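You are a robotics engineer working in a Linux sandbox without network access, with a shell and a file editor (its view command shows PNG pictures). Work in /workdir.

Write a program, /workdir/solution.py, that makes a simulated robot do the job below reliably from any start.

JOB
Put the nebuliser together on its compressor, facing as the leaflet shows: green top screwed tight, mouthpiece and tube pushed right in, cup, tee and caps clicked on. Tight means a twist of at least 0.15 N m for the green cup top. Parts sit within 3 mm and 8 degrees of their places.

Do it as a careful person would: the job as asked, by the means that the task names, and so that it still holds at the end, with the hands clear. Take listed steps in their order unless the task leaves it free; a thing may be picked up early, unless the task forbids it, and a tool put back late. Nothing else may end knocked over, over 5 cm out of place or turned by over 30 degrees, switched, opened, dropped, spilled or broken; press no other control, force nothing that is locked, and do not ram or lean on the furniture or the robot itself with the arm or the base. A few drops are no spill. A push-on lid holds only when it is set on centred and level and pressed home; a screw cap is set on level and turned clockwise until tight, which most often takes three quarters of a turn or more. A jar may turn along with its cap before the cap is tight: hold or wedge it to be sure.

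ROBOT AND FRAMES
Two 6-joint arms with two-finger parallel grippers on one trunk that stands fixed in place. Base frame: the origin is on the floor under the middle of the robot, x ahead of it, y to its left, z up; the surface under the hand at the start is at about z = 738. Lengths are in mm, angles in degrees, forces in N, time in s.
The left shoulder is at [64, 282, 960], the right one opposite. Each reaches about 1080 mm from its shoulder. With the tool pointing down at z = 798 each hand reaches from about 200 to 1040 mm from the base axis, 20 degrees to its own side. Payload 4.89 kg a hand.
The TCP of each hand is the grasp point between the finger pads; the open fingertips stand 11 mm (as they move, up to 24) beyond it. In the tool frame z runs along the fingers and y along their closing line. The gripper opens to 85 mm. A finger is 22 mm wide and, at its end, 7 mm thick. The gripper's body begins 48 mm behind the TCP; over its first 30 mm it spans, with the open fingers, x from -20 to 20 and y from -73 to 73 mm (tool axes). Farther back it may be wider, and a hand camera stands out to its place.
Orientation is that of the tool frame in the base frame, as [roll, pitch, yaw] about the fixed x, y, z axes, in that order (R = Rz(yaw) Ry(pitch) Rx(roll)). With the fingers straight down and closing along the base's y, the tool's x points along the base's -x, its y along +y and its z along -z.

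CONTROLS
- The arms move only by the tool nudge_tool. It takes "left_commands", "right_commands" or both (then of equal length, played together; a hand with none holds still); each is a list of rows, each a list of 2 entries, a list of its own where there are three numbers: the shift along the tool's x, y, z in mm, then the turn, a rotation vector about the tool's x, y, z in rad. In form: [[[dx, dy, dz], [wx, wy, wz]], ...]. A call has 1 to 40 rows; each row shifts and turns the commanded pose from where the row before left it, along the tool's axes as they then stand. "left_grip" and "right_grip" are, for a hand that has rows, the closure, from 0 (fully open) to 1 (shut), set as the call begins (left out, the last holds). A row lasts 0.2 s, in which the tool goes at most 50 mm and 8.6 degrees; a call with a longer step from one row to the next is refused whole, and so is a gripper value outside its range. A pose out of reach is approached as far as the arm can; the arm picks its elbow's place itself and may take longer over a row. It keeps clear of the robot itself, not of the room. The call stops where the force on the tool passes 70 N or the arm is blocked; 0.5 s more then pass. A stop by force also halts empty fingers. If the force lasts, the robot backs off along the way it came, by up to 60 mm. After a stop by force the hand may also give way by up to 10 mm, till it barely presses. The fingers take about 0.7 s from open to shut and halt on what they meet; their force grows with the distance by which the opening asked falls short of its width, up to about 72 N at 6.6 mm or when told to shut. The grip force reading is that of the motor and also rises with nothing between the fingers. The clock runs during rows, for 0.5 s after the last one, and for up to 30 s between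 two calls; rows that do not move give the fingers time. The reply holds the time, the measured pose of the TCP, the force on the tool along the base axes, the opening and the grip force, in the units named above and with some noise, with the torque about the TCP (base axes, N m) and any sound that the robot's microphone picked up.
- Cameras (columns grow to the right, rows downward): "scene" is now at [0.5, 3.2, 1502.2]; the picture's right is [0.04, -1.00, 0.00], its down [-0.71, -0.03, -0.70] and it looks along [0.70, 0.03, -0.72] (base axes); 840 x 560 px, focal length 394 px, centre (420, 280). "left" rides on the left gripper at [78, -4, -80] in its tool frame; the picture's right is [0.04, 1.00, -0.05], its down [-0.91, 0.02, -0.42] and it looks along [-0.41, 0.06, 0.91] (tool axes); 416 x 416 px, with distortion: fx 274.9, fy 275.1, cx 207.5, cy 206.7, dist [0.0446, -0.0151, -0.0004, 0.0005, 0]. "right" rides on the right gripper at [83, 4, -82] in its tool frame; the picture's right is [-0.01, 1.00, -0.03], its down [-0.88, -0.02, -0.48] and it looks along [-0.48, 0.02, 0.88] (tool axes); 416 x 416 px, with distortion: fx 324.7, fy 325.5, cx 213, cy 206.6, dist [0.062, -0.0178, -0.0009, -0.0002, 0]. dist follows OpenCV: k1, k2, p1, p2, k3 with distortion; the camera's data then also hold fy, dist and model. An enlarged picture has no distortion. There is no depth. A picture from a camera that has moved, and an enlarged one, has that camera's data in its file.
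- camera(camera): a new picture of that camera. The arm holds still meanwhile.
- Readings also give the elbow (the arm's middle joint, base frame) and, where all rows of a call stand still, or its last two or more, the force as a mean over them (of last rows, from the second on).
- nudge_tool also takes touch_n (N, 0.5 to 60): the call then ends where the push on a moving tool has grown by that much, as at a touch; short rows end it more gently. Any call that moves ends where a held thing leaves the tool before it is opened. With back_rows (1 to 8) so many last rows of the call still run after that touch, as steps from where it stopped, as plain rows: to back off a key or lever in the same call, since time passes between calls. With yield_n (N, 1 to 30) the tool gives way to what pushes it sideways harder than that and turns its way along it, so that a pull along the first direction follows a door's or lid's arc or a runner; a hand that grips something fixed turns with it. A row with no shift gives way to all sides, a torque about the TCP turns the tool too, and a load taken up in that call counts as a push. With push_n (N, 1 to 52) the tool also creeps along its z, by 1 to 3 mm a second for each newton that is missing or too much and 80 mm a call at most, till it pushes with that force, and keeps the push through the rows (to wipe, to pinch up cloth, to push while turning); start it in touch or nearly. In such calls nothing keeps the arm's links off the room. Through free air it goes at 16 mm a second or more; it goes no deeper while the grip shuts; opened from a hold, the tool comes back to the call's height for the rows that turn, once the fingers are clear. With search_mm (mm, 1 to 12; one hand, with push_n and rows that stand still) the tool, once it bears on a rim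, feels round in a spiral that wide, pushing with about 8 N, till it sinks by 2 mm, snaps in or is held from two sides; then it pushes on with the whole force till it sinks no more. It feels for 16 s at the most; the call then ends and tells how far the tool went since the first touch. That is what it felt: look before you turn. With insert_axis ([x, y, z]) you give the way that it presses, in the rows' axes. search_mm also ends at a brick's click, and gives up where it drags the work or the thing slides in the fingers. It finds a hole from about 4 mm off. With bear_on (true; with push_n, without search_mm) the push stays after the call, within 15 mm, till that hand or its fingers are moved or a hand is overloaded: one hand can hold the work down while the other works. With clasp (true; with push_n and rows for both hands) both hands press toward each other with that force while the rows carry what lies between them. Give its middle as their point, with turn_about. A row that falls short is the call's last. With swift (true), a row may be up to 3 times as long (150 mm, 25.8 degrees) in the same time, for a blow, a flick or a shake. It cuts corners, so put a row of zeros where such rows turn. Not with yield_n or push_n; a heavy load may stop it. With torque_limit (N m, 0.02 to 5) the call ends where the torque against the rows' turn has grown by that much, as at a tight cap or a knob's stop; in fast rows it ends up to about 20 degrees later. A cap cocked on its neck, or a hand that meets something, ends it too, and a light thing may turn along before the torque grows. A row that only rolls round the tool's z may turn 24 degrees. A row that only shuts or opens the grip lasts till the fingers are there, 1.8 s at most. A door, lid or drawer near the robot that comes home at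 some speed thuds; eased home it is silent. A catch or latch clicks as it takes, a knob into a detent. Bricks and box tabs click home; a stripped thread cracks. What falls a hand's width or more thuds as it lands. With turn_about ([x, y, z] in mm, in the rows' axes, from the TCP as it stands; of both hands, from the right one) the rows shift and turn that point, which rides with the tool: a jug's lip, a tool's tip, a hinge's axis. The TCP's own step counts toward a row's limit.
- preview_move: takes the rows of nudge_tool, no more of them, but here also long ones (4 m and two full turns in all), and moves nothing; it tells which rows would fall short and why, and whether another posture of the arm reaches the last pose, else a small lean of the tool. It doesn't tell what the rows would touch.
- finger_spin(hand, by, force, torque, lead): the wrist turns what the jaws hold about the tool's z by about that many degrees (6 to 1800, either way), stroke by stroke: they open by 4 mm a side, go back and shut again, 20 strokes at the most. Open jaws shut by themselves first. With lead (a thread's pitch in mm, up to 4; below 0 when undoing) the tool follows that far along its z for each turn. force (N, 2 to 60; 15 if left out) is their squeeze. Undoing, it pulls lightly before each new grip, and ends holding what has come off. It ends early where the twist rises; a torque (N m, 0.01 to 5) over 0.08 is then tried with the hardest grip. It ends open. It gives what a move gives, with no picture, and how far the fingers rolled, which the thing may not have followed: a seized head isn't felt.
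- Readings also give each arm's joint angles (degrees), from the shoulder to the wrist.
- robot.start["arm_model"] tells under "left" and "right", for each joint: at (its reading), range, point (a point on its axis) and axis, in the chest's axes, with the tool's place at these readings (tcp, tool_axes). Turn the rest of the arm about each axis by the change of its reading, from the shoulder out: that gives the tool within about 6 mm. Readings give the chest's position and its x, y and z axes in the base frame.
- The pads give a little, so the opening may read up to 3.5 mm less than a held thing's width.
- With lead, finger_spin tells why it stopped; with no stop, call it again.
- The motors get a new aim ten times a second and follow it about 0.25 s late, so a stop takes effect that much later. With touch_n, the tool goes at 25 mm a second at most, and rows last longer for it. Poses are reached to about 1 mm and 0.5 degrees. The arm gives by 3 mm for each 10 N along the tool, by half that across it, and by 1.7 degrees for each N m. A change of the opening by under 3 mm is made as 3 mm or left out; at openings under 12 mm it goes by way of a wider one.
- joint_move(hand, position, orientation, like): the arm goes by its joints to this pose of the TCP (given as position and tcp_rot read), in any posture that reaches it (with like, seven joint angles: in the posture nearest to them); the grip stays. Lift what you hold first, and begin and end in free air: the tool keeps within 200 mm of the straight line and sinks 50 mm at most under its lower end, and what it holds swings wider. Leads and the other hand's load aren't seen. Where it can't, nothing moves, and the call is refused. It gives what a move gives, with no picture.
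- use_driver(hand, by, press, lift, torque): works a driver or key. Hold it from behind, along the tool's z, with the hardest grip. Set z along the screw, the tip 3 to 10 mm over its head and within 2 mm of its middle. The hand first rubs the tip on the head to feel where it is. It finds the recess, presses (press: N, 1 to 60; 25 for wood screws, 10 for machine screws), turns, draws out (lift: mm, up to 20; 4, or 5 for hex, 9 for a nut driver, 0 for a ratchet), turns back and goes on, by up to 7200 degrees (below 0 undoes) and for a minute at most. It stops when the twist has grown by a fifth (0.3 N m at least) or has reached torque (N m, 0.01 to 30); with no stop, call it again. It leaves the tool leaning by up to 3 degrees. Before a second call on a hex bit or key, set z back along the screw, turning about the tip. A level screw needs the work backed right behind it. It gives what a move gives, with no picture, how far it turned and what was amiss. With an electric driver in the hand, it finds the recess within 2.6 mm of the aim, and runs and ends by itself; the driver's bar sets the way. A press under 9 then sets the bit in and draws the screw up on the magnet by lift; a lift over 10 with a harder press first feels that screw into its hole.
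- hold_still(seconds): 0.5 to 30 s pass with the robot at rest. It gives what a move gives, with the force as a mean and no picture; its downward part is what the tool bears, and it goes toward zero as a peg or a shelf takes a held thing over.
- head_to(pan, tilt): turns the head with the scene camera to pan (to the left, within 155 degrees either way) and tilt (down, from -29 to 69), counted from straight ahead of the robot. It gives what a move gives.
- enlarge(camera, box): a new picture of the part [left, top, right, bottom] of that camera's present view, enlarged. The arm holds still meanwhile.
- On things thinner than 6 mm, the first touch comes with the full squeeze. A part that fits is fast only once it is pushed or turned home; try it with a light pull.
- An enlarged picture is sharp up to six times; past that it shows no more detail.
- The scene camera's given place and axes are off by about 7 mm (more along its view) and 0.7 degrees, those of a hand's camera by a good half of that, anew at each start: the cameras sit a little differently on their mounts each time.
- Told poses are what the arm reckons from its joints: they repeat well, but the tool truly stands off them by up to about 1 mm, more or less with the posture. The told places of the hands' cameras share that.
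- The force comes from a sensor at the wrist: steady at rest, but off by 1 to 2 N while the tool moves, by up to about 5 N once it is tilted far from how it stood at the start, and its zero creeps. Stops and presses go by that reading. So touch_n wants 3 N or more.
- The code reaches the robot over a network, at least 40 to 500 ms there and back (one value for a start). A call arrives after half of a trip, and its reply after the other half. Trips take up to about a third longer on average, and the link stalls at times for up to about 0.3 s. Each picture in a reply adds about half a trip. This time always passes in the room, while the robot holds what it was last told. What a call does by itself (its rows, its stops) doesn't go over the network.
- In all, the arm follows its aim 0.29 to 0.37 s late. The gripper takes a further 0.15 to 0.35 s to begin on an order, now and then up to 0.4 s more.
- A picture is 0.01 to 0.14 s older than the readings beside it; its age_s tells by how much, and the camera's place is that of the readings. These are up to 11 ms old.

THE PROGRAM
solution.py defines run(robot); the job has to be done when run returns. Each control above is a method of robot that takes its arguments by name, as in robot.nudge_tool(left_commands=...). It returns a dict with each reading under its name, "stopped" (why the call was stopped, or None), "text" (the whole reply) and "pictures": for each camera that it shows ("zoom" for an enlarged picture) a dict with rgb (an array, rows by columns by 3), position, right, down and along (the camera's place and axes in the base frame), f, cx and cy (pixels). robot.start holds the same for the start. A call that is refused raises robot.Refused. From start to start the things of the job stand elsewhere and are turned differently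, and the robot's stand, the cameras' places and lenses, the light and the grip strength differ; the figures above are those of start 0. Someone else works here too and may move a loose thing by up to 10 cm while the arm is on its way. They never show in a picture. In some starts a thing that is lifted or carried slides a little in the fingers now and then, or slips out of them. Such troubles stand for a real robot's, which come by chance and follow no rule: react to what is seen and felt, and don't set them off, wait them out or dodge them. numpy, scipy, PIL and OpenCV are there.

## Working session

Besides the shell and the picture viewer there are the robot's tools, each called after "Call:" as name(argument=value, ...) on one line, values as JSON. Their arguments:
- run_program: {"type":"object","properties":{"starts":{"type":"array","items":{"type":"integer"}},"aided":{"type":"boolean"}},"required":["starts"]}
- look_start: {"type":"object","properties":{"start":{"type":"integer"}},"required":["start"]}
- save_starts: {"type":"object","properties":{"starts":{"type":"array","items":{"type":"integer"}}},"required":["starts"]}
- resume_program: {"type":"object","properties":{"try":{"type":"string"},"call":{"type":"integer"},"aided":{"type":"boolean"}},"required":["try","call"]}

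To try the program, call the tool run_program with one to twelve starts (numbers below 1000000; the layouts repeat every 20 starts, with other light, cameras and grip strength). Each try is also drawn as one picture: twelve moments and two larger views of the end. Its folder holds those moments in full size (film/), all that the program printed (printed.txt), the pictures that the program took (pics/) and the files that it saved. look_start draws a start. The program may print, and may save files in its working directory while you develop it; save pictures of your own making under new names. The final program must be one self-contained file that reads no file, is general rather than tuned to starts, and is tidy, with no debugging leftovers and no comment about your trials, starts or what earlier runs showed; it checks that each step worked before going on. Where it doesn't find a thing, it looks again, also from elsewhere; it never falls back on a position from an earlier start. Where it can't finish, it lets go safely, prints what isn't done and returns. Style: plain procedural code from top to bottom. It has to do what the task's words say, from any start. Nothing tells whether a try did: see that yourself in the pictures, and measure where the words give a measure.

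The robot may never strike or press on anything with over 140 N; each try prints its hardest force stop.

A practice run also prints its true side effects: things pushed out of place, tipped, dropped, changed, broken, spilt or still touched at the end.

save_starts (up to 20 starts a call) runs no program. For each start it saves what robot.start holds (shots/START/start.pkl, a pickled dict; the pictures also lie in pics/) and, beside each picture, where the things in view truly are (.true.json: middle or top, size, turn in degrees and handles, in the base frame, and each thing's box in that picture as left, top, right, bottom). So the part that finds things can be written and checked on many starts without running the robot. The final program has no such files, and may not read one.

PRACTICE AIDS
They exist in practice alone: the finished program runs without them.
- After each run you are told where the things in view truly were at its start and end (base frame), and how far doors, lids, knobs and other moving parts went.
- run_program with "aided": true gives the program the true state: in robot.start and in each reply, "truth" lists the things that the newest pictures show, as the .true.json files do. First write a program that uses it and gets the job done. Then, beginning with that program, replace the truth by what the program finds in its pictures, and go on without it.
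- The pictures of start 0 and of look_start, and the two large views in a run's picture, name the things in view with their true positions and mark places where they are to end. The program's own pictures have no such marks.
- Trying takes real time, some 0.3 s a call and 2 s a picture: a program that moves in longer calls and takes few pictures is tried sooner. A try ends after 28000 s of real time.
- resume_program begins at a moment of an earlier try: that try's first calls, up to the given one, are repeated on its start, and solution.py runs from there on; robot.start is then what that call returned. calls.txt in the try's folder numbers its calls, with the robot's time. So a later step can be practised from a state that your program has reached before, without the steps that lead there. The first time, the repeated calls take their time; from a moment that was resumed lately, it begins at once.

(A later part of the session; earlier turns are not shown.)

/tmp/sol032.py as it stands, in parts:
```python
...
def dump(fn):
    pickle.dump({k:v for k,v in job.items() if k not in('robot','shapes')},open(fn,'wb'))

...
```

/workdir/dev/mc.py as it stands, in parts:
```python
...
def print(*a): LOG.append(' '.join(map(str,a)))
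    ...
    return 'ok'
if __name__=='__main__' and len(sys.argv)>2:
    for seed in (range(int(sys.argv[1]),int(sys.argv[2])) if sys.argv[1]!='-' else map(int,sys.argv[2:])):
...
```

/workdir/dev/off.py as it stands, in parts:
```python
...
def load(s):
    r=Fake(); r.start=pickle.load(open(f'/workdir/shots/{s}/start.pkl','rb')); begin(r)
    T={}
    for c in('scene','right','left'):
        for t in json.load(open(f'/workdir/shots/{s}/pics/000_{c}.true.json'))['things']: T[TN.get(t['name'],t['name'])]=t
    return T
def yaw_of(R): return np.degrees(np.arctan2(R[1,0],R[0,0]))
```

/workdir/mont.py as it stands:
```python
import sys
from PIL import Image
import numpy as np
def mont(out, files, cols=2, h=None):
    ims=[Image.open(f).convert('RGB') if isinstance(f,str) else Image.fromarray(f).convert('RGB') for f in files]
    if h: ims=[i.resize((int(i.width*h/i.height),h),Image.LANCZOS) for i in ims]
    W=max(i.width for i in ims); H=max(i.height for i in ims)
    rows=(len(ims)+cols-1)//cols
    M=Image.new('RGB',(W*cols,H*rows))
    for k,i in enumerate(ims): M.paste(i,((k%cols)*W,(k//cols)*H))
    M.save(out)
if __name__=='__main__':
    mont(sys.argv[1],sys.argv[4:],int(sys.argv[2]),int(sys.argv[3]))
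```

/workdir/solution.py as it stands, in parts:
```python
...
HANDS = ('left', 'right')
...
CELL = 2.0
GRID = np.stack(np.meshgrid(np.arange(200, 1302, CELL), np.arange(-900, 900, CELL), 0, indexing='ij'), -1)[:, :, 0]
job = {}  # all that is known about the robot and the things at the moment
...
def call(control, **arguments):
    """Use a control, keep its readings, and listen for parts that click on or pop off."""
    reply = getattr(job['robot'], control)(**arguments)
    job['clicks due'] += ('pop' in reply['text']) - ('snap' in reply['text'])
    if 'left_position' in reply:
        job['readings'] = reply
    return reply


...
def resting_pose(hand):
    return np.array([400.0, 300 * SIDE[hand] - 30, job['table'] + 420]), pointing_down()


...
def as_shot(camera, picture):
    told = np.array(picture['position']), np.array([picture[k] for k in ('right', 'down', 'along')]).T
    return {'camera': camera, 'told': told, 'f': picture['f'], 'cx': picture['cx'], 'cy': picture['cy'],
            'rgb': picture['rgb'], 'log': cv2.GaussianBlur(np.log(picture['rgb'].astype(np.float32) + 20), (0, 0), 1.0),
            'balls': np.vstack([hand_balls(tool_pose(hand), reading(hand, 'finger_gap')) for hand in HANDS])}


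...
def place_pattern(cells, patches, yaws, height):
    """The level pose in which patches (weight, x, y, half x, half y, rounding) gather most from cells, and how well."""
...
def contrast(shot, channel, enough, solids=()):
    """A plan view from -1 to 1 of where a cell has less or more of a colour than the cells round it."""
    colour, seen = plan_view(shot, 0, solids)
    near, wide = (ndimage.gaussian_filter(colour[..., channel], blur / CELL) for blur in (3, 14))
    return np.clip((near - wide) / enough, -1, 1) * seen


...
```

```bash
cd /workdir && cat dev/v1.py; echo ------; cat /tmp/v44.py; echo ------; cat /tmp/v45.py; echo -----; cat dev/dbg.py; cat ed.py; cat b.sh; sed -n 1,75p dev/p2_fit.py
```

```text
exec(open('/workdir/dev/off.py').read())
def draw(name,pose,shot,col=(255,0,0),im=None,k=1):
    im=cv2.resize(shot['rgb'].astype('u1'),None,fx=k,fy=k) if im is None else im
    X,a,o,s,w=edge_terms(name,pose,shot,0.5)
    for p,ww in zip(project(shot,X),w):
        if ww>0: cv2.circle(im,tuple(np.round((p+.5)*k-.5).astype(int)),0,col,-1)
    return im
def ctx(e):
    job['done']=e[7]; job['poses']['compressor']=e[8]; job['shapes']['compressor']=job['shapes']['built']=make_shape('compressor',job['done'])
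def get(run,s):
    load(s%20); job.update(pickle.load(open(f'/workdir/runs/{run:03d}_start{s}/job.pkl','rb'))); return job['saved']
------
exec(open('/workdir/dev/v1.py').read())
ims=[]
for st in (328,308):
    S=get(40,st); m,A,h,_=job['table top']; print(st,m,yaw_of(A),job['table'],{k:v[0].round() for k,v in job['room'].items()})
    sc=fat([e[1] for e in S if e[0]=='scene'][1])
    a=cv2.resize(sc['rgb'][:,:,::-1],None,fx=.3,fy=.3,interpolation=cv2.INTER_AREA)
    c=contrast(sc,2,0.008)[::-1,::-1]; b=contrast(sc,0,0.06)[::-1,::-1]
    ims.append(np.hstack([a]+[cv2.cvtColor(cv2.resize(((x+1)*127).astype('u1'),(549,336),interpolation=cv2.INTER_AREA),cv2.COLOR_GRAY2BGR) for x in (c,b)]))
cv2.imwrite('/tmp/v44.png',np.vstack(ims))
------
import glob,json,re,pickle,numpy as np,os
F={}
for f in glob.glob('/workdir/runs/*/pics/000_scene.json')+glob.glob('/workdir/shots/*/pics/000_scene.json'):
    st=int(re.findall(r'(\d+)/pics',f)[0]); d=json.load(open(f))
    try: F[st]=(d['f'],d['cx'],d['cy'],d['position'][2],*[json.load(open(f.replace('scene',h)))['f'] for h in('left','right')])
    except Exception: pass
A=np.array(list(F.values())); print(len(A),'\n',np.percentile(A,[0,5,50,95,100],axis=0).round(1)); print(F[328],F[308],sorted(F,key=lambda s:-F[s][0])[:8])
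T={}
for f in sorted(glob.glob('/workdir/runs/0[234]*/job_filter.pkl')):
    st=int(re.findall(r'start(\d+)',f)[0]); j=pickle.load(open(f,'rb'))
    if 'table top' in j:
        m,R,h,_=j['table top']; T.setdefault(st%20,set()).add((int(m[0]),int(m[1]),round(np.degrees(np.arctan2(R[1,0],R[0,0])))))
for L in sorted(T): a=np.array(list(T[L])); print(L,len(a),a.min(0),a.max(0))
for st in (328,308):
    f=sorted(glob.glob(f'/workdir/runs/040_start{st}/pics/0*scene.json'))[1]; print(json.load(open(f)))
-----
# ---- development only
import sys, pickle, time as _time
np.set_printoptions(precision=2,suppress=True,linewidth=170)
TN={'felt filter':'filter','blue jet baffle':'baffle','filter cover':'cover','orange valve cap':'cap','nebuliser cup':'cup','green cup top':'top','white tee piece':'tee','mouthpiece':'mouthpiece','ribbed tube':'tube','nebuliser compressor':'compressor'}
STD=('stops so far','left_','right_','time_s','chest','head pan','left joints','right joints')
def extra(r): return ' | '.join(l for l in r['text'].split('\n') if not l.startswith(STD))
def rep(tag,hand,r):
    print(tag,reading(hand,'position'),'F',reading(hand,'wrist_force'),'T',reading(hand,'wrist_torque'),'gap',reading(hand,'finger_gap'),reading(hand,'finger_force'),'::',extra(r))
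def dump(fn):
    pickle.dump({k:v for k,v in job.items() if k not in('robot','shapes')},open(fn,'wb'))

_send=send
def send(hand,poses,**o):
    r=_send(hand,poses,**o)
    d=tool_pose(hand)[0]-poses[-1][0]
    if not o and norm(d)>4 and len(poses)>3 and sys._getframe(1).f_code.co_name=='travel': print('OFF',hand,len(poses),d,np.degrees(rotvec(tool_pose(hand)[1]@poses[-1][1].T)),r[hand+'_joint angles'],extra(r))
    return r
def resume(robot,fn):
    import sys; sys.stdout=open('log.txt','w',buffering=1)
    job.update(pickle.load(open(fn,'rb'))); job['robot']=robot; job['clicks due']=0
    job['shapes'] = {name: make_shape(name) for name in [*SECTIONS, 'compressor']}; job['shapes']['built']=make_shape('compressor',job['done'])
    call('hold_still',seconds=.5); job['aim']={h:tool_pose(h) for h in HANDS}

SAVED=[]
def slim(s): return {k:(np.clip(v,0,255).astype('u1') if k=='rgb' else v) for k,v in s.items() if k!='log'}
def fat(s): return dict(s,log=cv2.GaussianBlur(np.log(s['rgb'].astype(np.float32) + 20), (0, 0), 1.0))
def tilt_yaw(R): return round(angle(R[:,2],UP)),round(np.degrees(np.arctan2(R[1,0],R[0,0])))
def wrap(fn,after):
    f=globals()[fn]
    def g(*a,**k):
        t=_time.process_time(); r=f(*a,**k)
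        try: after(r,_time.process_time()-t,*a,**k)
        except Exception as e: print('DBG',fn,repr(e))
        return r
    globals()[fn]=g
def _rec(r,t,name,shots,point,reach):
    print('   rec',name,shots[0]['camera'],len(shots),point.round(),'->',middle_of(name,r[0]).round(1),tilt_yaw(r[0][1]),'%.2f col %.2f %.1fs'%(r[1],colour_share(name,r[0],shots),t))
    if len(shots)>1: SAVED.append(('rec',name,[slim(s) for s in shots],point,reach,r))
wrap('recognise',_rec)
wrap('overview',lambda r,t:SAVED.append(('scene',slim(r))))
wrap('wide_view',lambda r,t,p:SAVED.append(('wide',slim(r))))
def _cal(r,t,shots,sp): print('cal %.2f %.1fs'%(r,t),'%.4f'%job['scale'],job['poses']['compressor'][0],*[job['camera error'][h]*[1,1,1,57,57,57] for h in HANDS]); SAVED.append(('cal',[slim(s) for s in shots]))
wrap('calibrate',_cal)

def _sv(tag,shots): SAVED.append((tag,job['readings']['time_s'],[slim(s) for s in shots]))
def _rel(name,pose):
    P,R=compose(inverse(seat_of(name)),pose); return '%s ax %s yaw %.1f'%(P.round(1),np.degrees(R[:2,2]).round(1),(np.degrees(np.arctan2(R[1,0],R[0,0]))+90)%180-90)
def _fit(r,t,name,pose,shots,*a,**k):
    import sys; f=sys._getframe(2); who=f.f_code.co_name
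    if who[0]=='<' and f.f_back: who=f.f_back.f_code.co_name
    if who in('recognise','<module>'): return
    h=shots[0]['camera']; A=tool_pose(h)[1] if name in SEATS and h!='scene' else np.eye(3)
    print('   fit',who,name,'d',((r[0][0]-pose[0])@A).round(1),np.degrees(rotvec(r[0][1]@pose[1].T)@A).round(1),'%.2f'%r[1],_rel(name,r[0]) if who=='inspect' else '')
    SAVED.append(('fit',who,name,pose,r,[slim(s) for s in shots],job['readings']['time_s'],list(job['done']),job['poses']['compressor'],A))
wrap('fit',_fit)
NC=[0]; TR={}
def truths():
    if 'compressor' not in TR: return ''
    c=TR['compressor']
    return 'comp %s %s '%(c['centre'],c.get('yaw'))+' '.join('%s:%s'%(n,(TR[n].get('yaw',0)-c.get('yaw',0))%360) for n in job['done'] if n in TR and n in('cover','cup','top','tee','mouthpiece'))
def _call(r,t,c,**k):
    NC[0]+=1
    for x in r.get('truth') or []: TR[TN.get(x['name'],x['name'])]=x
    if c=='nudge_tool' and extra(r).strip(): print('   !',NC[0],extra(r)[:200])
wrap('call',_call)
def _plan(r,t,name,goals,seating):
    if sys._getframe(3).f_code.co_name=='plan_fetching' and sys._getframe(2).f_code.co_name!='plan_fetching': return
    if not r: return print('  plan',name,seating,'none %.1fs'%t)
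    h,g,wd,goal=r; ih=compose(inverse(job['poses'][name]),backed(g,-tip_reach(wd)))
    print('  plan',NC[0],name,'seat' if seating else 'transfer',h,'lean %.0f>%.0f'%(lean_of(g[1]),lean_of(goal[1]@ih[1])),'tip',ih[0].round(1),'room %.1f'%room_for(h,name,g,wd+10))
wrap('plan',_plan)
wrap('close_on',lambda r,t,h,n,g,w,*a:print('  grip',n,'%.1f'%(reading(h,'finger_gap')-w),reading(h,'finger_force')))
wrap('advance',lambda r,t,h,g,way,most,b:print('  adv',NC[0],most,'short %.1f F %.1f aside %.1f'%(r,-felt(h)@way,norm(np.cross(felt(h),way)))))
wrap('roll',lambda r,t,h,d,s,**k:print('    roll',d,'T %.2f z %.1f'%(twist(h),tool_pose(h)[0][2]-way_home(h)[0][0][2] if job['held'][h] else 0),felt(h).round(1)))
wrap('brace',lambda r,t,h,p:print('  brace',h,tool_pose(h)[1][:,2]@job['poses']['compressor'][1],felt(h)))
wrap('hold_against',lambda r,t:[print('      push',((seat_of(n)[0]-compose(tool_pose(OTHER[h]),ih)[0])@seat_of(n)[1]).round(1),(felt(OTHER[h])@seat_of(n)[1]).round(),'brace',((tool_pose(h)[0]-p)@seat_of(n)[1]).round(1),(felt(h)@seat_of(n)[1]).round()) for h,p in job['bracing'].items() for n,ih in [job['held'][OTHER[h]]]])
wrap('put_on',lambda r,t,n:(print('DONE',n,NC[0],job['readings']['time_s'],truths()),dump(f'job_{n}.pkl')))
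_run=run
def run(robot):
    import sys; sys.stdout=open('log.txt','w',buffering=1)
    try: _run(robot)
    finally:
        job['saved']=SAVED; dump('job.pkl')
        sys.__stdout__.write(''.join(l for l in open('log.txt') if l.split(':')[0] in SEATS or l.startswith(('Not','The','last'))))
def rep(p,*pairs):
    p='/workdir/dev/'+p+'.py'; s=open(p).read()
    for a,b in zip(pairs[::2],pairs[1::2]):
        assert s.count(a)==1,(s.count(a),a); s=s.replace(a,b)
    open(p,'w').write(s)
def fn(p,name,new):
    import re
    p='/workdir/dev/'+p+'.py'; s=open(p).read(); a=s.index('\ndef '+name+'(')+1
    m=re.search(r'\n\n\n(?=\S|$)',s[a:]); b=a+m.end() if m else len(s)
    open(p,'w').write(s[:a]+(new.strip('\n')+'\n\n\n' if new else '')+s[b:])
cd /workdir; cat dev/p[0-9]_*.py dev/dbg.py $(for e in "$@"; do echo dev/$e.py; done) > solution.py
# ---------------------------------------------------------------- pictures, and fitting shapes to their edges

def lathe(section, axes=np.eye(3), at=(0, 0, 0), flat=([0], [1])):
    """A solid turned from a section, with a map of which (radius, height) lie inside it."""
    section = np.array(section, float)
    filled = cv2.fillPoly(np.zeros((150, 800), np.uint8), [np.round((section + [35, 0]) * 5).astype(np.int32)], 1)
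    return {'section': np.vstack([section, section[:1]]), 'axes': axes, 'at': np.array(at, float), 'flat': flat,
            'inside': cv2.erode(filled, np.ones((3, 3))) > 0}


def surface(body, t, a):
    """Points of a turned solid, t corners along its section and at the angle a round it."""
    z, r = (np.interp(t % (len(column) - 1), np.arange(len(column)), column) + 0 * a for column in body['section'].T)
    return np.stack([r * np.cos(a), r * np.sin(a) * np.interp(z, *body['flat']), z], -1) @ body['axes'].T + body['at']


def surface_frame(body, t, a):
    """Points, directions round and along the section, and normals."""
    X = surface(body, t, a)
    around, along = unit(surface(body, t, a + 1e-3) - X), unit(surface(body, t + 1e-3, a) - X)
    return X, around, along, unit(np.cross(around, along))


def local_seat(name):
    """Where a part belongs in the compressor's frame, at scale 1."""
    place = UP * SEATS[name][0] + (SOCKET_AT if name in ('filter', 'cover') else 0)
    if name in SIDEWAYS:
        return place + EX * SIDEWAYS[name] * 13.6, tool_axes(EX * SIDEWAYS[name], UP)
    return place, np.eye(3)


def frame_lines(middle, half):
    """Points and directions along the sides of a level rectangle."""
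    return [[middle + along * t + across * half * side, along] for along, across in ((EX, EY), (EY, EX))
            for side in (1, -1) for t in np.arange(0.8 - along @ half, along @ half - 0.5, 2)]


def bodies_of(name):
    if name == 'compressor':
        return [lathe(SPIGOT), lathe(SOCKET, at=SOCKET_AT)]
    if name == 'rack':
        peg = [(3, 0), (3, 3), (RACK_HEIGHT, 3), (RACK_HEIGHT, 0)]
        return [lathe(peg, at=(x, y, 0), flat=([0], [0.6])) for x, y in RACK_PEGS]
    if name == 'tee':
        return [lathe(SECTIONS[name]), lathe(TEE_PEG), lathe(TEE_PIPE, np.eye(3)[:, [1, 2, 0]], UP * TEE_PIPE_HEIGHT)]
    return [lathe(SECTIONS[name], flat=BILL) if name == 'mouthpiece' else lathe(SECTIONS[name])]


def marks_of(name):
    """Points and directions of the lines that a thing shows besides the edges of its solids."""
    if name == 'cup':
        return [[turn(UP, a) @ [19.5, 0, z], turn(UP, a) @ EY] for z in CUP_MARKS for a in range(0, 360, 8)]
    return [point for frame in FRAMES.get(name, []) for point in frame_lines(*np.array(frame))]


def make_shape(name, parts=()):
    """The solids of a thing and of the parts seated on it, with their rims, sides and marks sampled."""
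    bodies, lines = bodies_of(name), marks_of(name)
    for part in parts:
        P, R = local_seat(part)
        bodies += [dict(body, at=P + R @ body['at'], axes=R @ body['axes']) for body in bodies_of(part)]
        lines += [[P + R @ point, R @ along] for point, along in marks_of(part)]
    rims, sides = [], []
    for body in bodies:
        section = body['section']
        for i, (z, r) in enumerate(section[:-1]):
            a = np.linspace(0, 2 * np.pi, int(5 * r), endpoint=False)
            rims.append(np.stack([*surface_frame(body, i, a)[:2], surface_frame(body, i - 0.02, a)[3],
                                  surface_frame(body, i + 0.02, a)[3]], 1))
            n = int(abs(section[i + 1, 0] - z) / 1.25)
            if n > 1 and r > 0:
                X, _, along, normal = surface_frame(body, i + (np.arange(n)[:, None] + 0.5) / n,
                                                    np.linspace(0, 2 * np.pi, 49))
                sides.append(np.stack([X, along, normal], 2))
    return {'bodies': bodies, 'rims': np.vstack(rims), 'sides': np.vstack(sides),
```

```bash
cd /workdir && cat dev/off.py && sed -n 75,264p dev/p2_fit.py && ls runs/040_start328/pics | head -30 && python3 /tmp/v45.py
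```

```text
import pickle,json,time,sys
sys.path.insert(0,'/workdir')
from mont import mont
for f in 'p0_head p1_arm p2_fit p3_find p4_hand p5_run dbg'.split(): exec(compile(open(f'/workdir/dev/{f}.py').read(),f,'exec'))
class Fake: pass
def load(s):
    r=Fake(); r.start=pickle.load(open(f'/workdir/shots/{s}/start.pkl','rb')); begin(r)
    T={}
    for c in('scene','right','left'):
        for t in json.load(open(f'/workdir/shots/{s}/pics/000_{c}.true.json'))['things']: T[TN.get(t['name'],t['name'])]=t
    return T
def yaw_of(R): return np.degrees(np.arctan2(R[1,0],R[0,0]))
    return {'bodies': bodies, 'rims': np.vstack(rims), 'sides': np.vstack(sides),
            'lines': np.array(lines, float).reshape(-1, 2, 3)}


def in_sight(shape, X, eye):
    """Which points the shape's solids leave in sight from eye."""
    way = 0.6 + np.arange(0, 2 if len(shape['bodies']) > 3 else 1, 1 / 35) ** 1.5 * 60
    rays = X[:, None] + unit(eye - X)[:, None] * way[:, None]
    seen = np.ones(len(X), bool)
    for body in shape['bodies']:
        q = (rays[seen] - body['at']) @ body['axes']
        r = np.hypot(q[..., 0], q[..., 1] / np.interp(q[..., 2], *body['flat']))
        rows, columns = np.minimum(r * 5 + 0.5, 149).astype(int), np.clip(q[..., 2] * 5 + 175.5, 0, 799).astype(int)
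        seen[seen.copy()] = ~body['inside'][rows, columns].any(1)
    return seen


def outline(shape, eye):
    """The edge points seen from eye, their directions and weights, in the shape's own frame."""
    X, T, before, after = shape['rims'].transpose(1, 0, 2)
    front = [((eye - X) * normal).sum(1) > 0 for normal in (before, after)]
    weight = np.where(front[0] != front[1], 1, 0.35 * (front[0] & ((before * after).sum(1) < 0.85)))
    sides = shape['sides']
    facing = ((eye - sides[:, :, 0]) * sides[:, :, 2]).sum(2)
    i, j = np.nonzero(facing[:, 1:] * facing[:, :-1] < 0)
    share = (facing[i, j] / (facing[i, j] - facing[i, j + 1]))[:, None, None]
    more = np.vstack([(sides[i, j] * (1 - share) + sides[i, j + 1] * share)[:, :2], shape['lines']])
    X, T = np.vstack([X[weight > 0], more[:, 0]]), np.vstack([T[weight > 0], more[:, 1]])
    weight = np.r_[weight[weight > 0], np.ones(len(more))]
    seen = in_sight(shape, X, eye)
    return X[seen], T[seen], weight[seen]


def camera_pose(shot):
    """Where the camera stood, with its mounting error taken out."""
    error = job['camera error'][shot['camera']]
    return compose(shot['told'], (error[:3], rotation(error[3:])))


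def project(shot, points):
    C, A = camera_pose(shot)
    q = (points - C) @ A
    return q[..., :2] / np.maximum(q[..., 2:], 1) * shot['f'] + [shot['cx'] - 0.5, shot['cy'] - 0.5]


def behind(eye, balls, points):
    """Which points the balls hide from eye."""
    to_balls = balls[:, :3] - eye
    depth = unit(points - eye) @ to_balls.T
    return ((depth > 0) & (depth < norm(points - eye)[..., None] + balls[:, 3])
            & (norm(to_balls) ** 2 - depth ** 2 < (balls[:, 3] + 0.3) ** 2) & (norm(to_balls) > 60)).any(-1)


def as_shot(camera, picture):
    told = np.array(picture['position']), np.array([picture[k] for k in ('right', 'down', 'along')]).T
    return {'camera': camera, 'told': told, 'f': picture['f'], 'cx': picture['cx'], 'cy': picture['cy'],
            'rgb': picture['rgb'], 'log': cv2.GaussianBlur(np.log(picture['rgb'].astype(np.float32) + 20), (0, 0), 1.0),
            'balls': np.vstack([hand_balls(tool_pose(hand), reading(hand, 'finger_gap')) for hand in HANDS])}


def close_up(hand, point, width):
    """An enlarged picture from a hand's camera, about width mm wide at point."""
    stay(hand, 1)
    lens = dict(job['lens'][hand], told=compose(tool_pose(hand), job['mount'][hand]))
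    side = lens['rgb'].shape[0]
    half = min(lens['f'] * width / 2 / norm(point - lens['told'][0]), side / 2 - 1)
    u, v = np.clip(project(lens, point), half, side - half)
    box = [float(edge) for edge in (u - half, v - half, u + half, v + half)]
    shot = as_shot(hand, call('enlarge', camera=hand, box=box)['pictures']['zoom'])
    return dict(shot, balls=np.vstack([shot['balls'], whole_arm(OTHER[hand])]))


def sample(image, pixels):
    pixels = pixels.astype(np.float32)
    return cv2.remap(image, pixels[..., 0], pixels[..., 1], cv2.INTER_LINEAR, borderMode=cv2.BORDER_REPLICATE)


def nearest_edges(shot, pixels, normals, spread):
    """For each pixel, the way along its normal to the edges near it, and how sure that is."""
    step = max(0.5, spread / 6)
    along = np.arange(-18, 19) * step
    grid = pixels[:, None] + normals[:, None] * along[:, None]
    reach = normals[:, None] * max(0.6 * step, 0.9)
    rise = norm(sample(shot['log'], grid + reach) - sample(shot['log'], grid - reach))
    a, b, c = rise[:, :-2], rise[:, 1:-1], rise[:, 2:]
    offset = along[1:-1] + step * np.clip(0.5 * (a - c) / (a - 2 * b + c - 1e-9), -0.5, 0.5)
    weight = ((b > a) & (b >= c) & (b > 0.04)) * b ** 2 / (b ** 2 + 0.12 ** 2) * np.exp(-0.5 * (offset / spread) ** 2)
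    total = weight.sum(1)
    return (weight * offset).sum(1) / (total + 1e-9), total / (total + 0.15)


def edge_terms(name, pose, shot, spread):
    """Edge points of a thing, which way and how far (mm) the picture wants each moved, sureness and weight."""
    P, R = pose
    C, A = camera_pose(shot)
    X, T, weight = outline(job['shapes'][name], (C - P) @ R / job['scale'])
    if any(held and held[0] == name for held in job['held'].values()):
        X = X * SQUEEZED.get(name, 1)
    X, T = X @ R.T * job['scale'] + P, T @ R.T
    pixels = project(shot, X)
    weight = weight * ((pixels > 3) & (pixels < np.array(shot['rgb'].shape[1::-1]) - 4)).all(1)
    weight = weight * ~behind(C, shot['balls'], X)
    if name in SEATS and P[2] > job['table'] + 60:
        Q, B = job['poses']['compressor']
        weight = weight * in_sight(job['shapes']['built'], (X - Q) @ B / job['scale'], (C - Q) @ B / job['scale'])
    across = np.cross(X - C, T)
    across /= norm(across @ A[:, :2])[:, None] + 1e-9
    per_mm = shot['f'] / np.maximum((X - C) @ A[:, 2], 1)
    offset, sure = nearest_edges(shot, pixels, across @ A[:, :2], max(spread * np.median(per_mm), 0.8))
    return X, across, offset / per_mm, sure, weight


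def fit(name, pose, shots, spreads=(3, 2) + FINE, firm=np.full(6, 0.01), axes=np.eye(3)):
    """Move a pose till the thing's edges lie on the pictures'; also gives the share of them that was found.

    firm tells how hard the given pose is kept, along and about the columns of axes.
    """
    P, R = pose
    hub = UP * size_of(name)[0] / 2 if name in SECTIONS else np.zeros(3)
    frame = np.kron(np.eye(2), axes)
    keep = frame @ np.diag(np.asarray(firm) * [1, 1, 1, 400, 400, 400]) @ frame.T
    for spread in spreads:
        X, across, offset, sure, weight = map(np.concatenate, zip(*[edge_terms(name, (P, R), shot, spread)
                                                                    for shot in shots]))
        centre = P + R @ hub
        J = np.c_[across, np.cross(X - centre, across)]
        back = np.r_[pose[0] + pose[1] @ hub - centre, rotvec(pose[1] @ R.T)]
        damping = np.diag([0.5, 0.5, 0.5, 100, 100, 100])
        move = np.linalg.solve(J.T @ (J * (sure * weight)[:, None]) + keep + damping,
                               J.T @ (sure * weight * offset) * 1.2 + keep @ back)
        R = rotation(move[3:]) @ R
        P = centre + move[:3] - R @ hub
    return (P, R), (sure * weight).sum() / (weight.sum() + 5)


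def viewpoint(hand, point, yaw, lean, distance):
    """The tool pose from which the hand's camera has point in its middle."""
    R = pointing_down(yaw, lean)
    place, axes = job['mount'][hand]
    return point - R @ (axes[:, 2] * distance + place), R


def heading_to(hand, point):
    d = point - job['arm'][hand]['base']
    return np.degrees(np.arctan2(d[1], d[0]))


def look_from(hand, point, width, yaw, lean, distance, unlike=()):
    """A close-up of point from the clear place nearest to the one asked for, and away from those of other pictures.

    yaw counts from the arm's heading.
    """
    changes = product(range(-125, 126, 25), (0, 10, 20, 35, -15), (0, 60, 130, 200))
    for more_yaw, more_lean, farther in sorted(changes, key=lambda change: np.abs(change) @ [2, 4, 1]):
        pose = viewpoint(hand, point, heading_to(hand, point) + yaw + more_yaw, min(lean + more_lean, 40),
                         distance + farther)
        eye = compose(pose, job['mount'][hand])[0]
        if (all(angle(eye - point, shot['told'][0] - point) > 20 for shot in unlike)
                and not behind(eye, whole_arm(OTHER[hand]), point)
                and clearance(hand, pose, loaded=True) > 20 and route(hand, pose)):
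            travel(hand, pose)
            return close_up(hand, point, width)
    raise Setback(f'the {hand} camera gets no view')


def calibrate(shots, spreads):
    """Fit the compressor's place, the kit's scale and the hand cameras' mounting errors to pictures of its top."""
    keep = np.r_[np.zeros(5), [1, 1, 1, 1e5, 1e5, 1e5] * 2]
    for spread in spreads:
        P, R = job['poses']['compressor']
        errors = np.r_[np.zeros(5), job['camera error']['left'], job['camera error']['right']]
        H, g, found = np.diag(keep + 1e-3), -keep * errors, []
        for shot in shots:
            X, across, offset, sure, weight = edge_terms('compressor', (P, R), shot, spread)
            C, A = camera_pose(shot)
            J = np.zeros((len(X), 17))
            J[:, :5] = np.c_[across, np.cross(X - P, across)[:, 2], ((X - P) * across).sum(1)]
            first = 5 + 6 * HANDS.index(shot['camera'])
            J[:, first:first + 6] = -np.c_[across @ A, np.cross(X - C, across) @ A]
            H += J.T @ (J * (sure * weight)[:, None])
            g += J.T @ (sure * weight * offset)
            found.append((sure * weight).sum() / (weight.sum() + 5))
        move = np.linalg.solve(H, g)
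        job['poses']['compressor'] = P + move[:3], rotation(UP * move[3]) @ R
        job['scale'] *= 1 + move[4]
        job['camera error']['left'] = job['camera error']['left'] + move[5:11]
        job['camera error']['right'] = job['camera error']['right'] + move[11:]
    return min(found)


000_left.json
000_left.png
000_right.json
000_right.png
000_scene.json
000_scene.png
009_scene.json
009_scene.png
010_zoom.json
010_zoom.png
011_zoom.json
011_zoom.png
012_zoom.json
012_zoom.png
013_zoom.json
013_zoom.png
014_zoom.json
014_zoom.png
015_zoom.json
015_zoom.png
021_zoom.json
021_zoom.png
024_zoom.json
024_zoom.png
029_zoom.json
029_zoom.png
035_zoom.json
035_zoom.png
041_zoom.json
041_zoom.png
172 
 [[ 314.1  420.   280.  1491.6  263.1  258.9]
 [ 319.6  420.   280.  1492.9  272.9  270.5]
 [ 374.1  420.   280.  1498.4  305.6  302.7]
 [ 431.3  420.   280.  1503.8  336.7  336.1]
 [ 435.9  420.   280.  1517.8  353.3  350.8]]
(435.5, 420.0, 280.0, 1493.4, 296.0, 267.4) (393.3, 420.0, 280.0, 1493.8, 287.2, 303.7) [272, 201, 328, 287, 113, 208, 224, 241]
0 4 [806 -28  -4] [812  -8  -4]
1 7 [654  -6  -3] [812  12  -2]
2 7 [698  10   4] [706  22   5]
3 5 [704  28   0] [716  46   1]
4 3 [814  24   0] [818  40   0]
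5 2 [742  36  -2] [750  44  -2]
6 6 [ 750 -134   -7] [ 756 -128   -6]
7 5 [ 748 -114   -8] [756 -96  -6]
8 4 [660  66   4] [1008  102    6]
9 4 [758  14  -1] [762  22   0]
10 5 [748 -94  -7] [754 -84  -6]
11 4 [698  -2  -1] [890  10   0]
12 5 [742 -60  -4] [750 -40  -2]
13 3 [756  34  -2] [768  42  -2]
14 5 [650  60   4] [752  66   4]
15 6 [630   8   2] [678  20   3]
16 8 [ 672 -106   -6] [696 -94  -4]
17 5 [704  32   4] [716  46   4]
18 6 [780  -8  -3] [792  14  -2]
19 6 [744  30   4] [752  40   5]
{'position': [-1.6, 0.1, 1498.9], 'right': [0.0014, -1.0, 0.0], 'down': [-0.7422, -0.001, -0.6701], 'along': [0.6701, 0.0009, -0.7422], 'f': 435.5, 'cx': 420.0, 'cy': 280.0, 'age_s': 0.019}
{'position': [-1.8, -0.2, 1498.6], 'right': [-0.0021, -1.0, 0.0], 'down': [-0.7445, 0.0016, -0.6677], 'along': [0.6677, -0.0015, -0.7445], 'f': 393.3, 'cx': 420.0, 'cy': 280.0, 'age_s': 0.121}
```

```bash
cd /workdir && cat > /tmp/w1.py <<'E'
import glob,json,re,numpy as np,cv2,pickle
L=[]
for d in sorted(glob.glob('/workdir/runs/0[234]*_start*')):
    fs=sorted(glob.glob(d+'/pics/0*_scene.json'))
    if len(fs)<2: continue
    j=json.load(open(fs[1]))
    if abs(j['along'][2]+0.743)>0.02: continue
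    st=int(re.findall(r'start(\d+)',d)[0])
    L.append((st,j['f'],fs[1]))
seen={}
for st,f,p in L: seen[st]=(f,p)
pickle.dump(seen,open('/tmp/wholes.pkl','wb'))
print(len(seen))
S=sorted(seen,key=lambda s:seen[s][0])
print([(s,s%20,seen[s][0]) for s in S[:6]+S[-8:]])
pick=[S[0],328,272,201]
ims=[cv2.imread(seen[s][1].replace('.json','.png')) for s in pick]
for im in ims: cv2.rectangle(im,(105,165),(735,445),(0,0,255),1)
cv2.imwrite('/tmp/m.png',np.vstack([np.hstack(ims[:2]),np.hstack(ims[2:])]))
E
python3 /tmp/w1.py
```

```text
113
[(207, 7, 314.1), (42002, 2, 315.3), (235, 15, 316.5), (139, 19, 318.1), (121, 1, 318.5), (118, 18, 321.4), (241, 1, 431.6), (224, 4, 432.0), (208, 8, 432.8), (113, 13, 434.5), (287, 7, 435.2), (328, 8, 435.5), (201, 1, 435.8), (272, 12, 435.9)]
```

View /tmp/m.png

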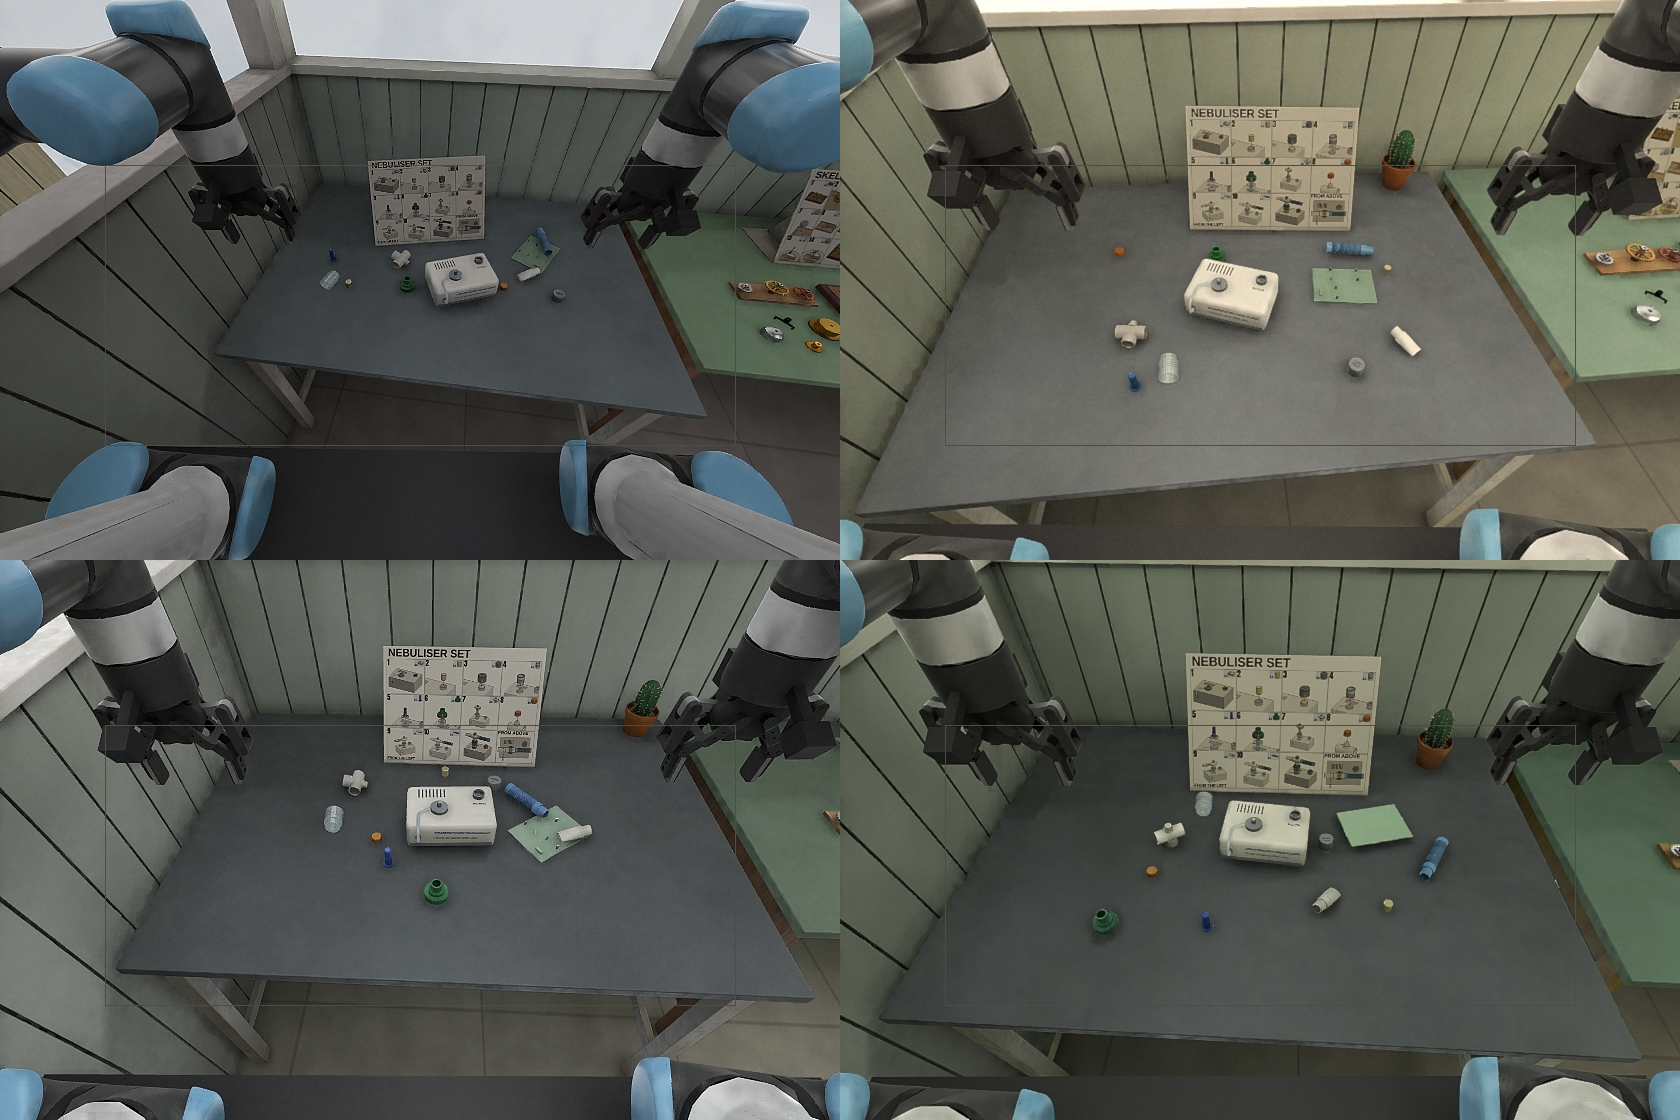

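```bash
cd /workdir && cp solution.py keep/dbg040.py && cat dev/p[0-9]_*.py > keep/src040.py && cat > /tmp/w2.py <<'E'
exec(open('/workdir/dev/v1.py').read())
from multiprocessing import Pool
cv2.setNumThreads(1)
W=pickle.load(open('/tmp/wholes.pkl','rb'))
def shot_of(st,fixed=False):
    f,p=W[st]; load(st%20); j=json.load(open(p)); rgb=cv2.imread(p.replace('.json','.png'))[:,:,::-1]
    for h in HANDS:
        P,R=resting_pose(h); job['readings'][h+'_position']=P
    height = 2 * int(min(0.21 * j['f'], j['cx'] / 4.5)); width=height*3//2
    left,top=int(j['cx']-1.5*width),int(j['cy']-0.74*height)
    if fixed: left,top,width,height=105,165,210,140
    c=rgb[top:top+2*height,left:left+3*width].astype(np.float32); c=cv2.resize(c,(2520,1120),interpolation=cv2.INTER_CUBIC); z=840/width
    return as_shot('scene',dict(j,rgb=np.maximum(c,0)*(85/np.median(c)),f=j['f']*z,cx=(j['cx']-left)*z,cy=(j['cy']-top)*z))
side=[(sign, 0, 612 - 12 * sign, 400, 11, 0) for sign in (1, -1)]+[(sign / 3, 0, 20 * sign - 625, 400, 19, 0) for sign in (1, -1)]
front=[(sign, 12 * sign - 428, 0, 11, 550, 0) for sign in (1, -1)]
back=lambda d:[(sign, d-12 * sign, 0, 11, 550, 0) for sign in (1, -1)]
def one(st):
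    out=[st]
    sh=shot_of(st); c=contrast(sh,2,0.008)
    (P,R),m=place_pattern(c,side+front,range(-10,11),0); out+=[*P[:2],yaw_of(R),m]
    prof=[]
    for d in range(390,470,2):
        pts=P+np.array([[d+s,y,0] for s in (-14,-8,-4,4,8,14) for y in range(-550,550,4)])@R.T
        ij=((pts[:,:2]-GRID[0,0,:2])/CELL).round().astype(int).clip(0,np.array(c.shape)-1)
        prof.append((c[ij[:,0],ij[:,1]].reshape(6,-1).mean(1)*[1,1,1,-1,-1,-1]).mean())
    out+=[390+2*np.argmax(prof),max(prof)]
    return out
if __name__=='__main__':
    with Pool(4) as p: R=np.array(p.map(one,sorted(W)))
    for L in range(20):
        a=R[R[:,0]%20==L]; print(L,len(a),a[:,1:].min(0),a[:,1:].max(0))
E
nproc; time python3 /tmp/w2.py
```

```text
2
0 5 [790.   -36.    -5.     0.49 416.     0.16] [816.   -12.    -4.     0.61 462.     0.34]
1 7 [644.    -4.    -4.     0.44 428.     0.2 ] [658.    30.    -2.     0.64 462.     0.35]
2 9 [680.    -6.     4.     0.56 400.     0.11] [714.    36.     5.     0.74 468.     0.22]
3 6 [710.    28.     0.     0.49 438.     0.14] [728.    50.     1.     0.66 466.     0.2 ]
4 4 [798.    14.    -1.     0.62 420.     0.32] [810.    30.     0.     0.69 440.     0.44]
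5 4 [730.    20.    -3.     0.54 414.     0.18] [770.    72.    -2.     0.7  468.     0.38]
6 6 [ 750.   -196.     -7.      0.47  424.      0.13] [764.   -92.    -6.     0.69 460.     0.33]
7 5 [ 732.   -116.     -8.      0.44  416.      0.31] [762.   -72.    -6.     0.69 464.     0.47]
8 5 [656.    46.     5.     0.43 404.     0.22] [676.    72.     6.     0.69 444.     0.26]
9 5 [748.     4.    -1.     0.54 428.     0.26] [762.    22.     0.     0.67 448.     0.39]
10 6 [ 734.   -118.     -6.      0.57  410.      0.19] [754.   -72.    -6.     0.71 448.     0.33]
11 5 [694.   -20.    -2.     0.53 420.     0.16] [712.    28.     0.     0.73 464.     0.29]
12 5 [730.   -66.    -4.     0.5  412.     0.11] [762.   -40.    -2.     0.64 466.     0.39]
13 4 [762.    20.    -2.     0.58 428.     0.33] [768.    66.    -2.     0.68 460.     0.38]
14 5 [654.    52.     3.     0.5  416.     0.24] [666.    72.     4.     0.7  452.     0.33]
15 6 [626.    10.     2.     0.39 430.     0.19] [648.    30.     3.     0.54 454.     0.38]
16 8 [ 662.   -136.     -5.      0.48  390.      0.22] [692.   -82.    -4.     0.69 460.     0.39]
17 6 [698.    30.     3.     0.54 422.     0.15] [720.    46.     4.     0.72 452.     0.27]
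18 6 [780.     0.    -3.     0.53 402.     0.17] [796.    20.    -2.     0.65 450.     0.29]
19 6 [728.    10.     4.     0.54 406.     0.13] [744.    36.     5.     0.68 434.     0.23]
real	1m29.596s
user	2m28.965s
sys	0m26.581s
```

```bash
cd /workdir && cat > /tmp/w3.py <<'E'
__name__='x'
exec(open('/tmp/w2.py').read())
bk=[(sign / 3, 435 - 20 * sign, 0, 19, 550, 0) for sign in (1,-1)]
ims=[]
for st in [s for s in sorted(W) if s%20==6]:
    sh=shot_of(st); c=contrast(sh,2,0.008)
    (P,R),m=place_pattern(c,side+front,range(-10,11),0)
    (P2,R2),m2=place_pattern(c,side+front+bk,range(-10,11),0)
    print(st,W[st][0],P,yaw_of(R),m,P2,yaw_of(R2),m2)
    im=cv2.cvtColor(((c+1)*127).astype('u1'),cv2.COLOR_GRAY2BGR)
    pts=P+np.array([[425,612,0],[425,-612,0],[-425,-612,0],[-425,612,0]])@R.T
    cv2.polylines(im,[((pts[:,:2]-GRID[0,0,:2])/CELL)[:,::-1].astype(np.int32)],True,(0,0,255),1)
    ims.append(cv2.resize(im[::-1,::-1],None,fx=.6,fy=.6,interpolation=cv2.INTER_AREA))
cv2.imwrite('/tmp/m.png',np.vstack([np.hstack(ims[:3]),np.hstack(ims[3:6])]))
E
python3 /tmp/w3.py
```

```text
106 362.4 [ 750. -128.  738.] -7.0 0.6902824 [ 750. -128.  738.] -7.0 0.5751928
206 368.3 [ 764. -134.  738.] -7.0 0.47135493 [ 764. -134.  738.] -7.0 0.3804497
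226 351.4 [ 752. -196.  738.] -6.000000000000001 0.48020664 [ 752. -196.  738.] -6.000000000000001 0.3879171
306 431.2 [ 750. -142.  738.] -6.000000000000001 0.5919214 [ 750. -142.  738.] -6.000000000000001 0.47689456
326 372.1 [752. -92. 738.] -6.000000000000001 0.5285494 [754. -92. 738.] -6.000000000000001 0.4361513
5006 342.1 [ 762. -114.  738.] -7.0 0.5644963 [ 762. -116.  738.] -7.0 0.43613565
```

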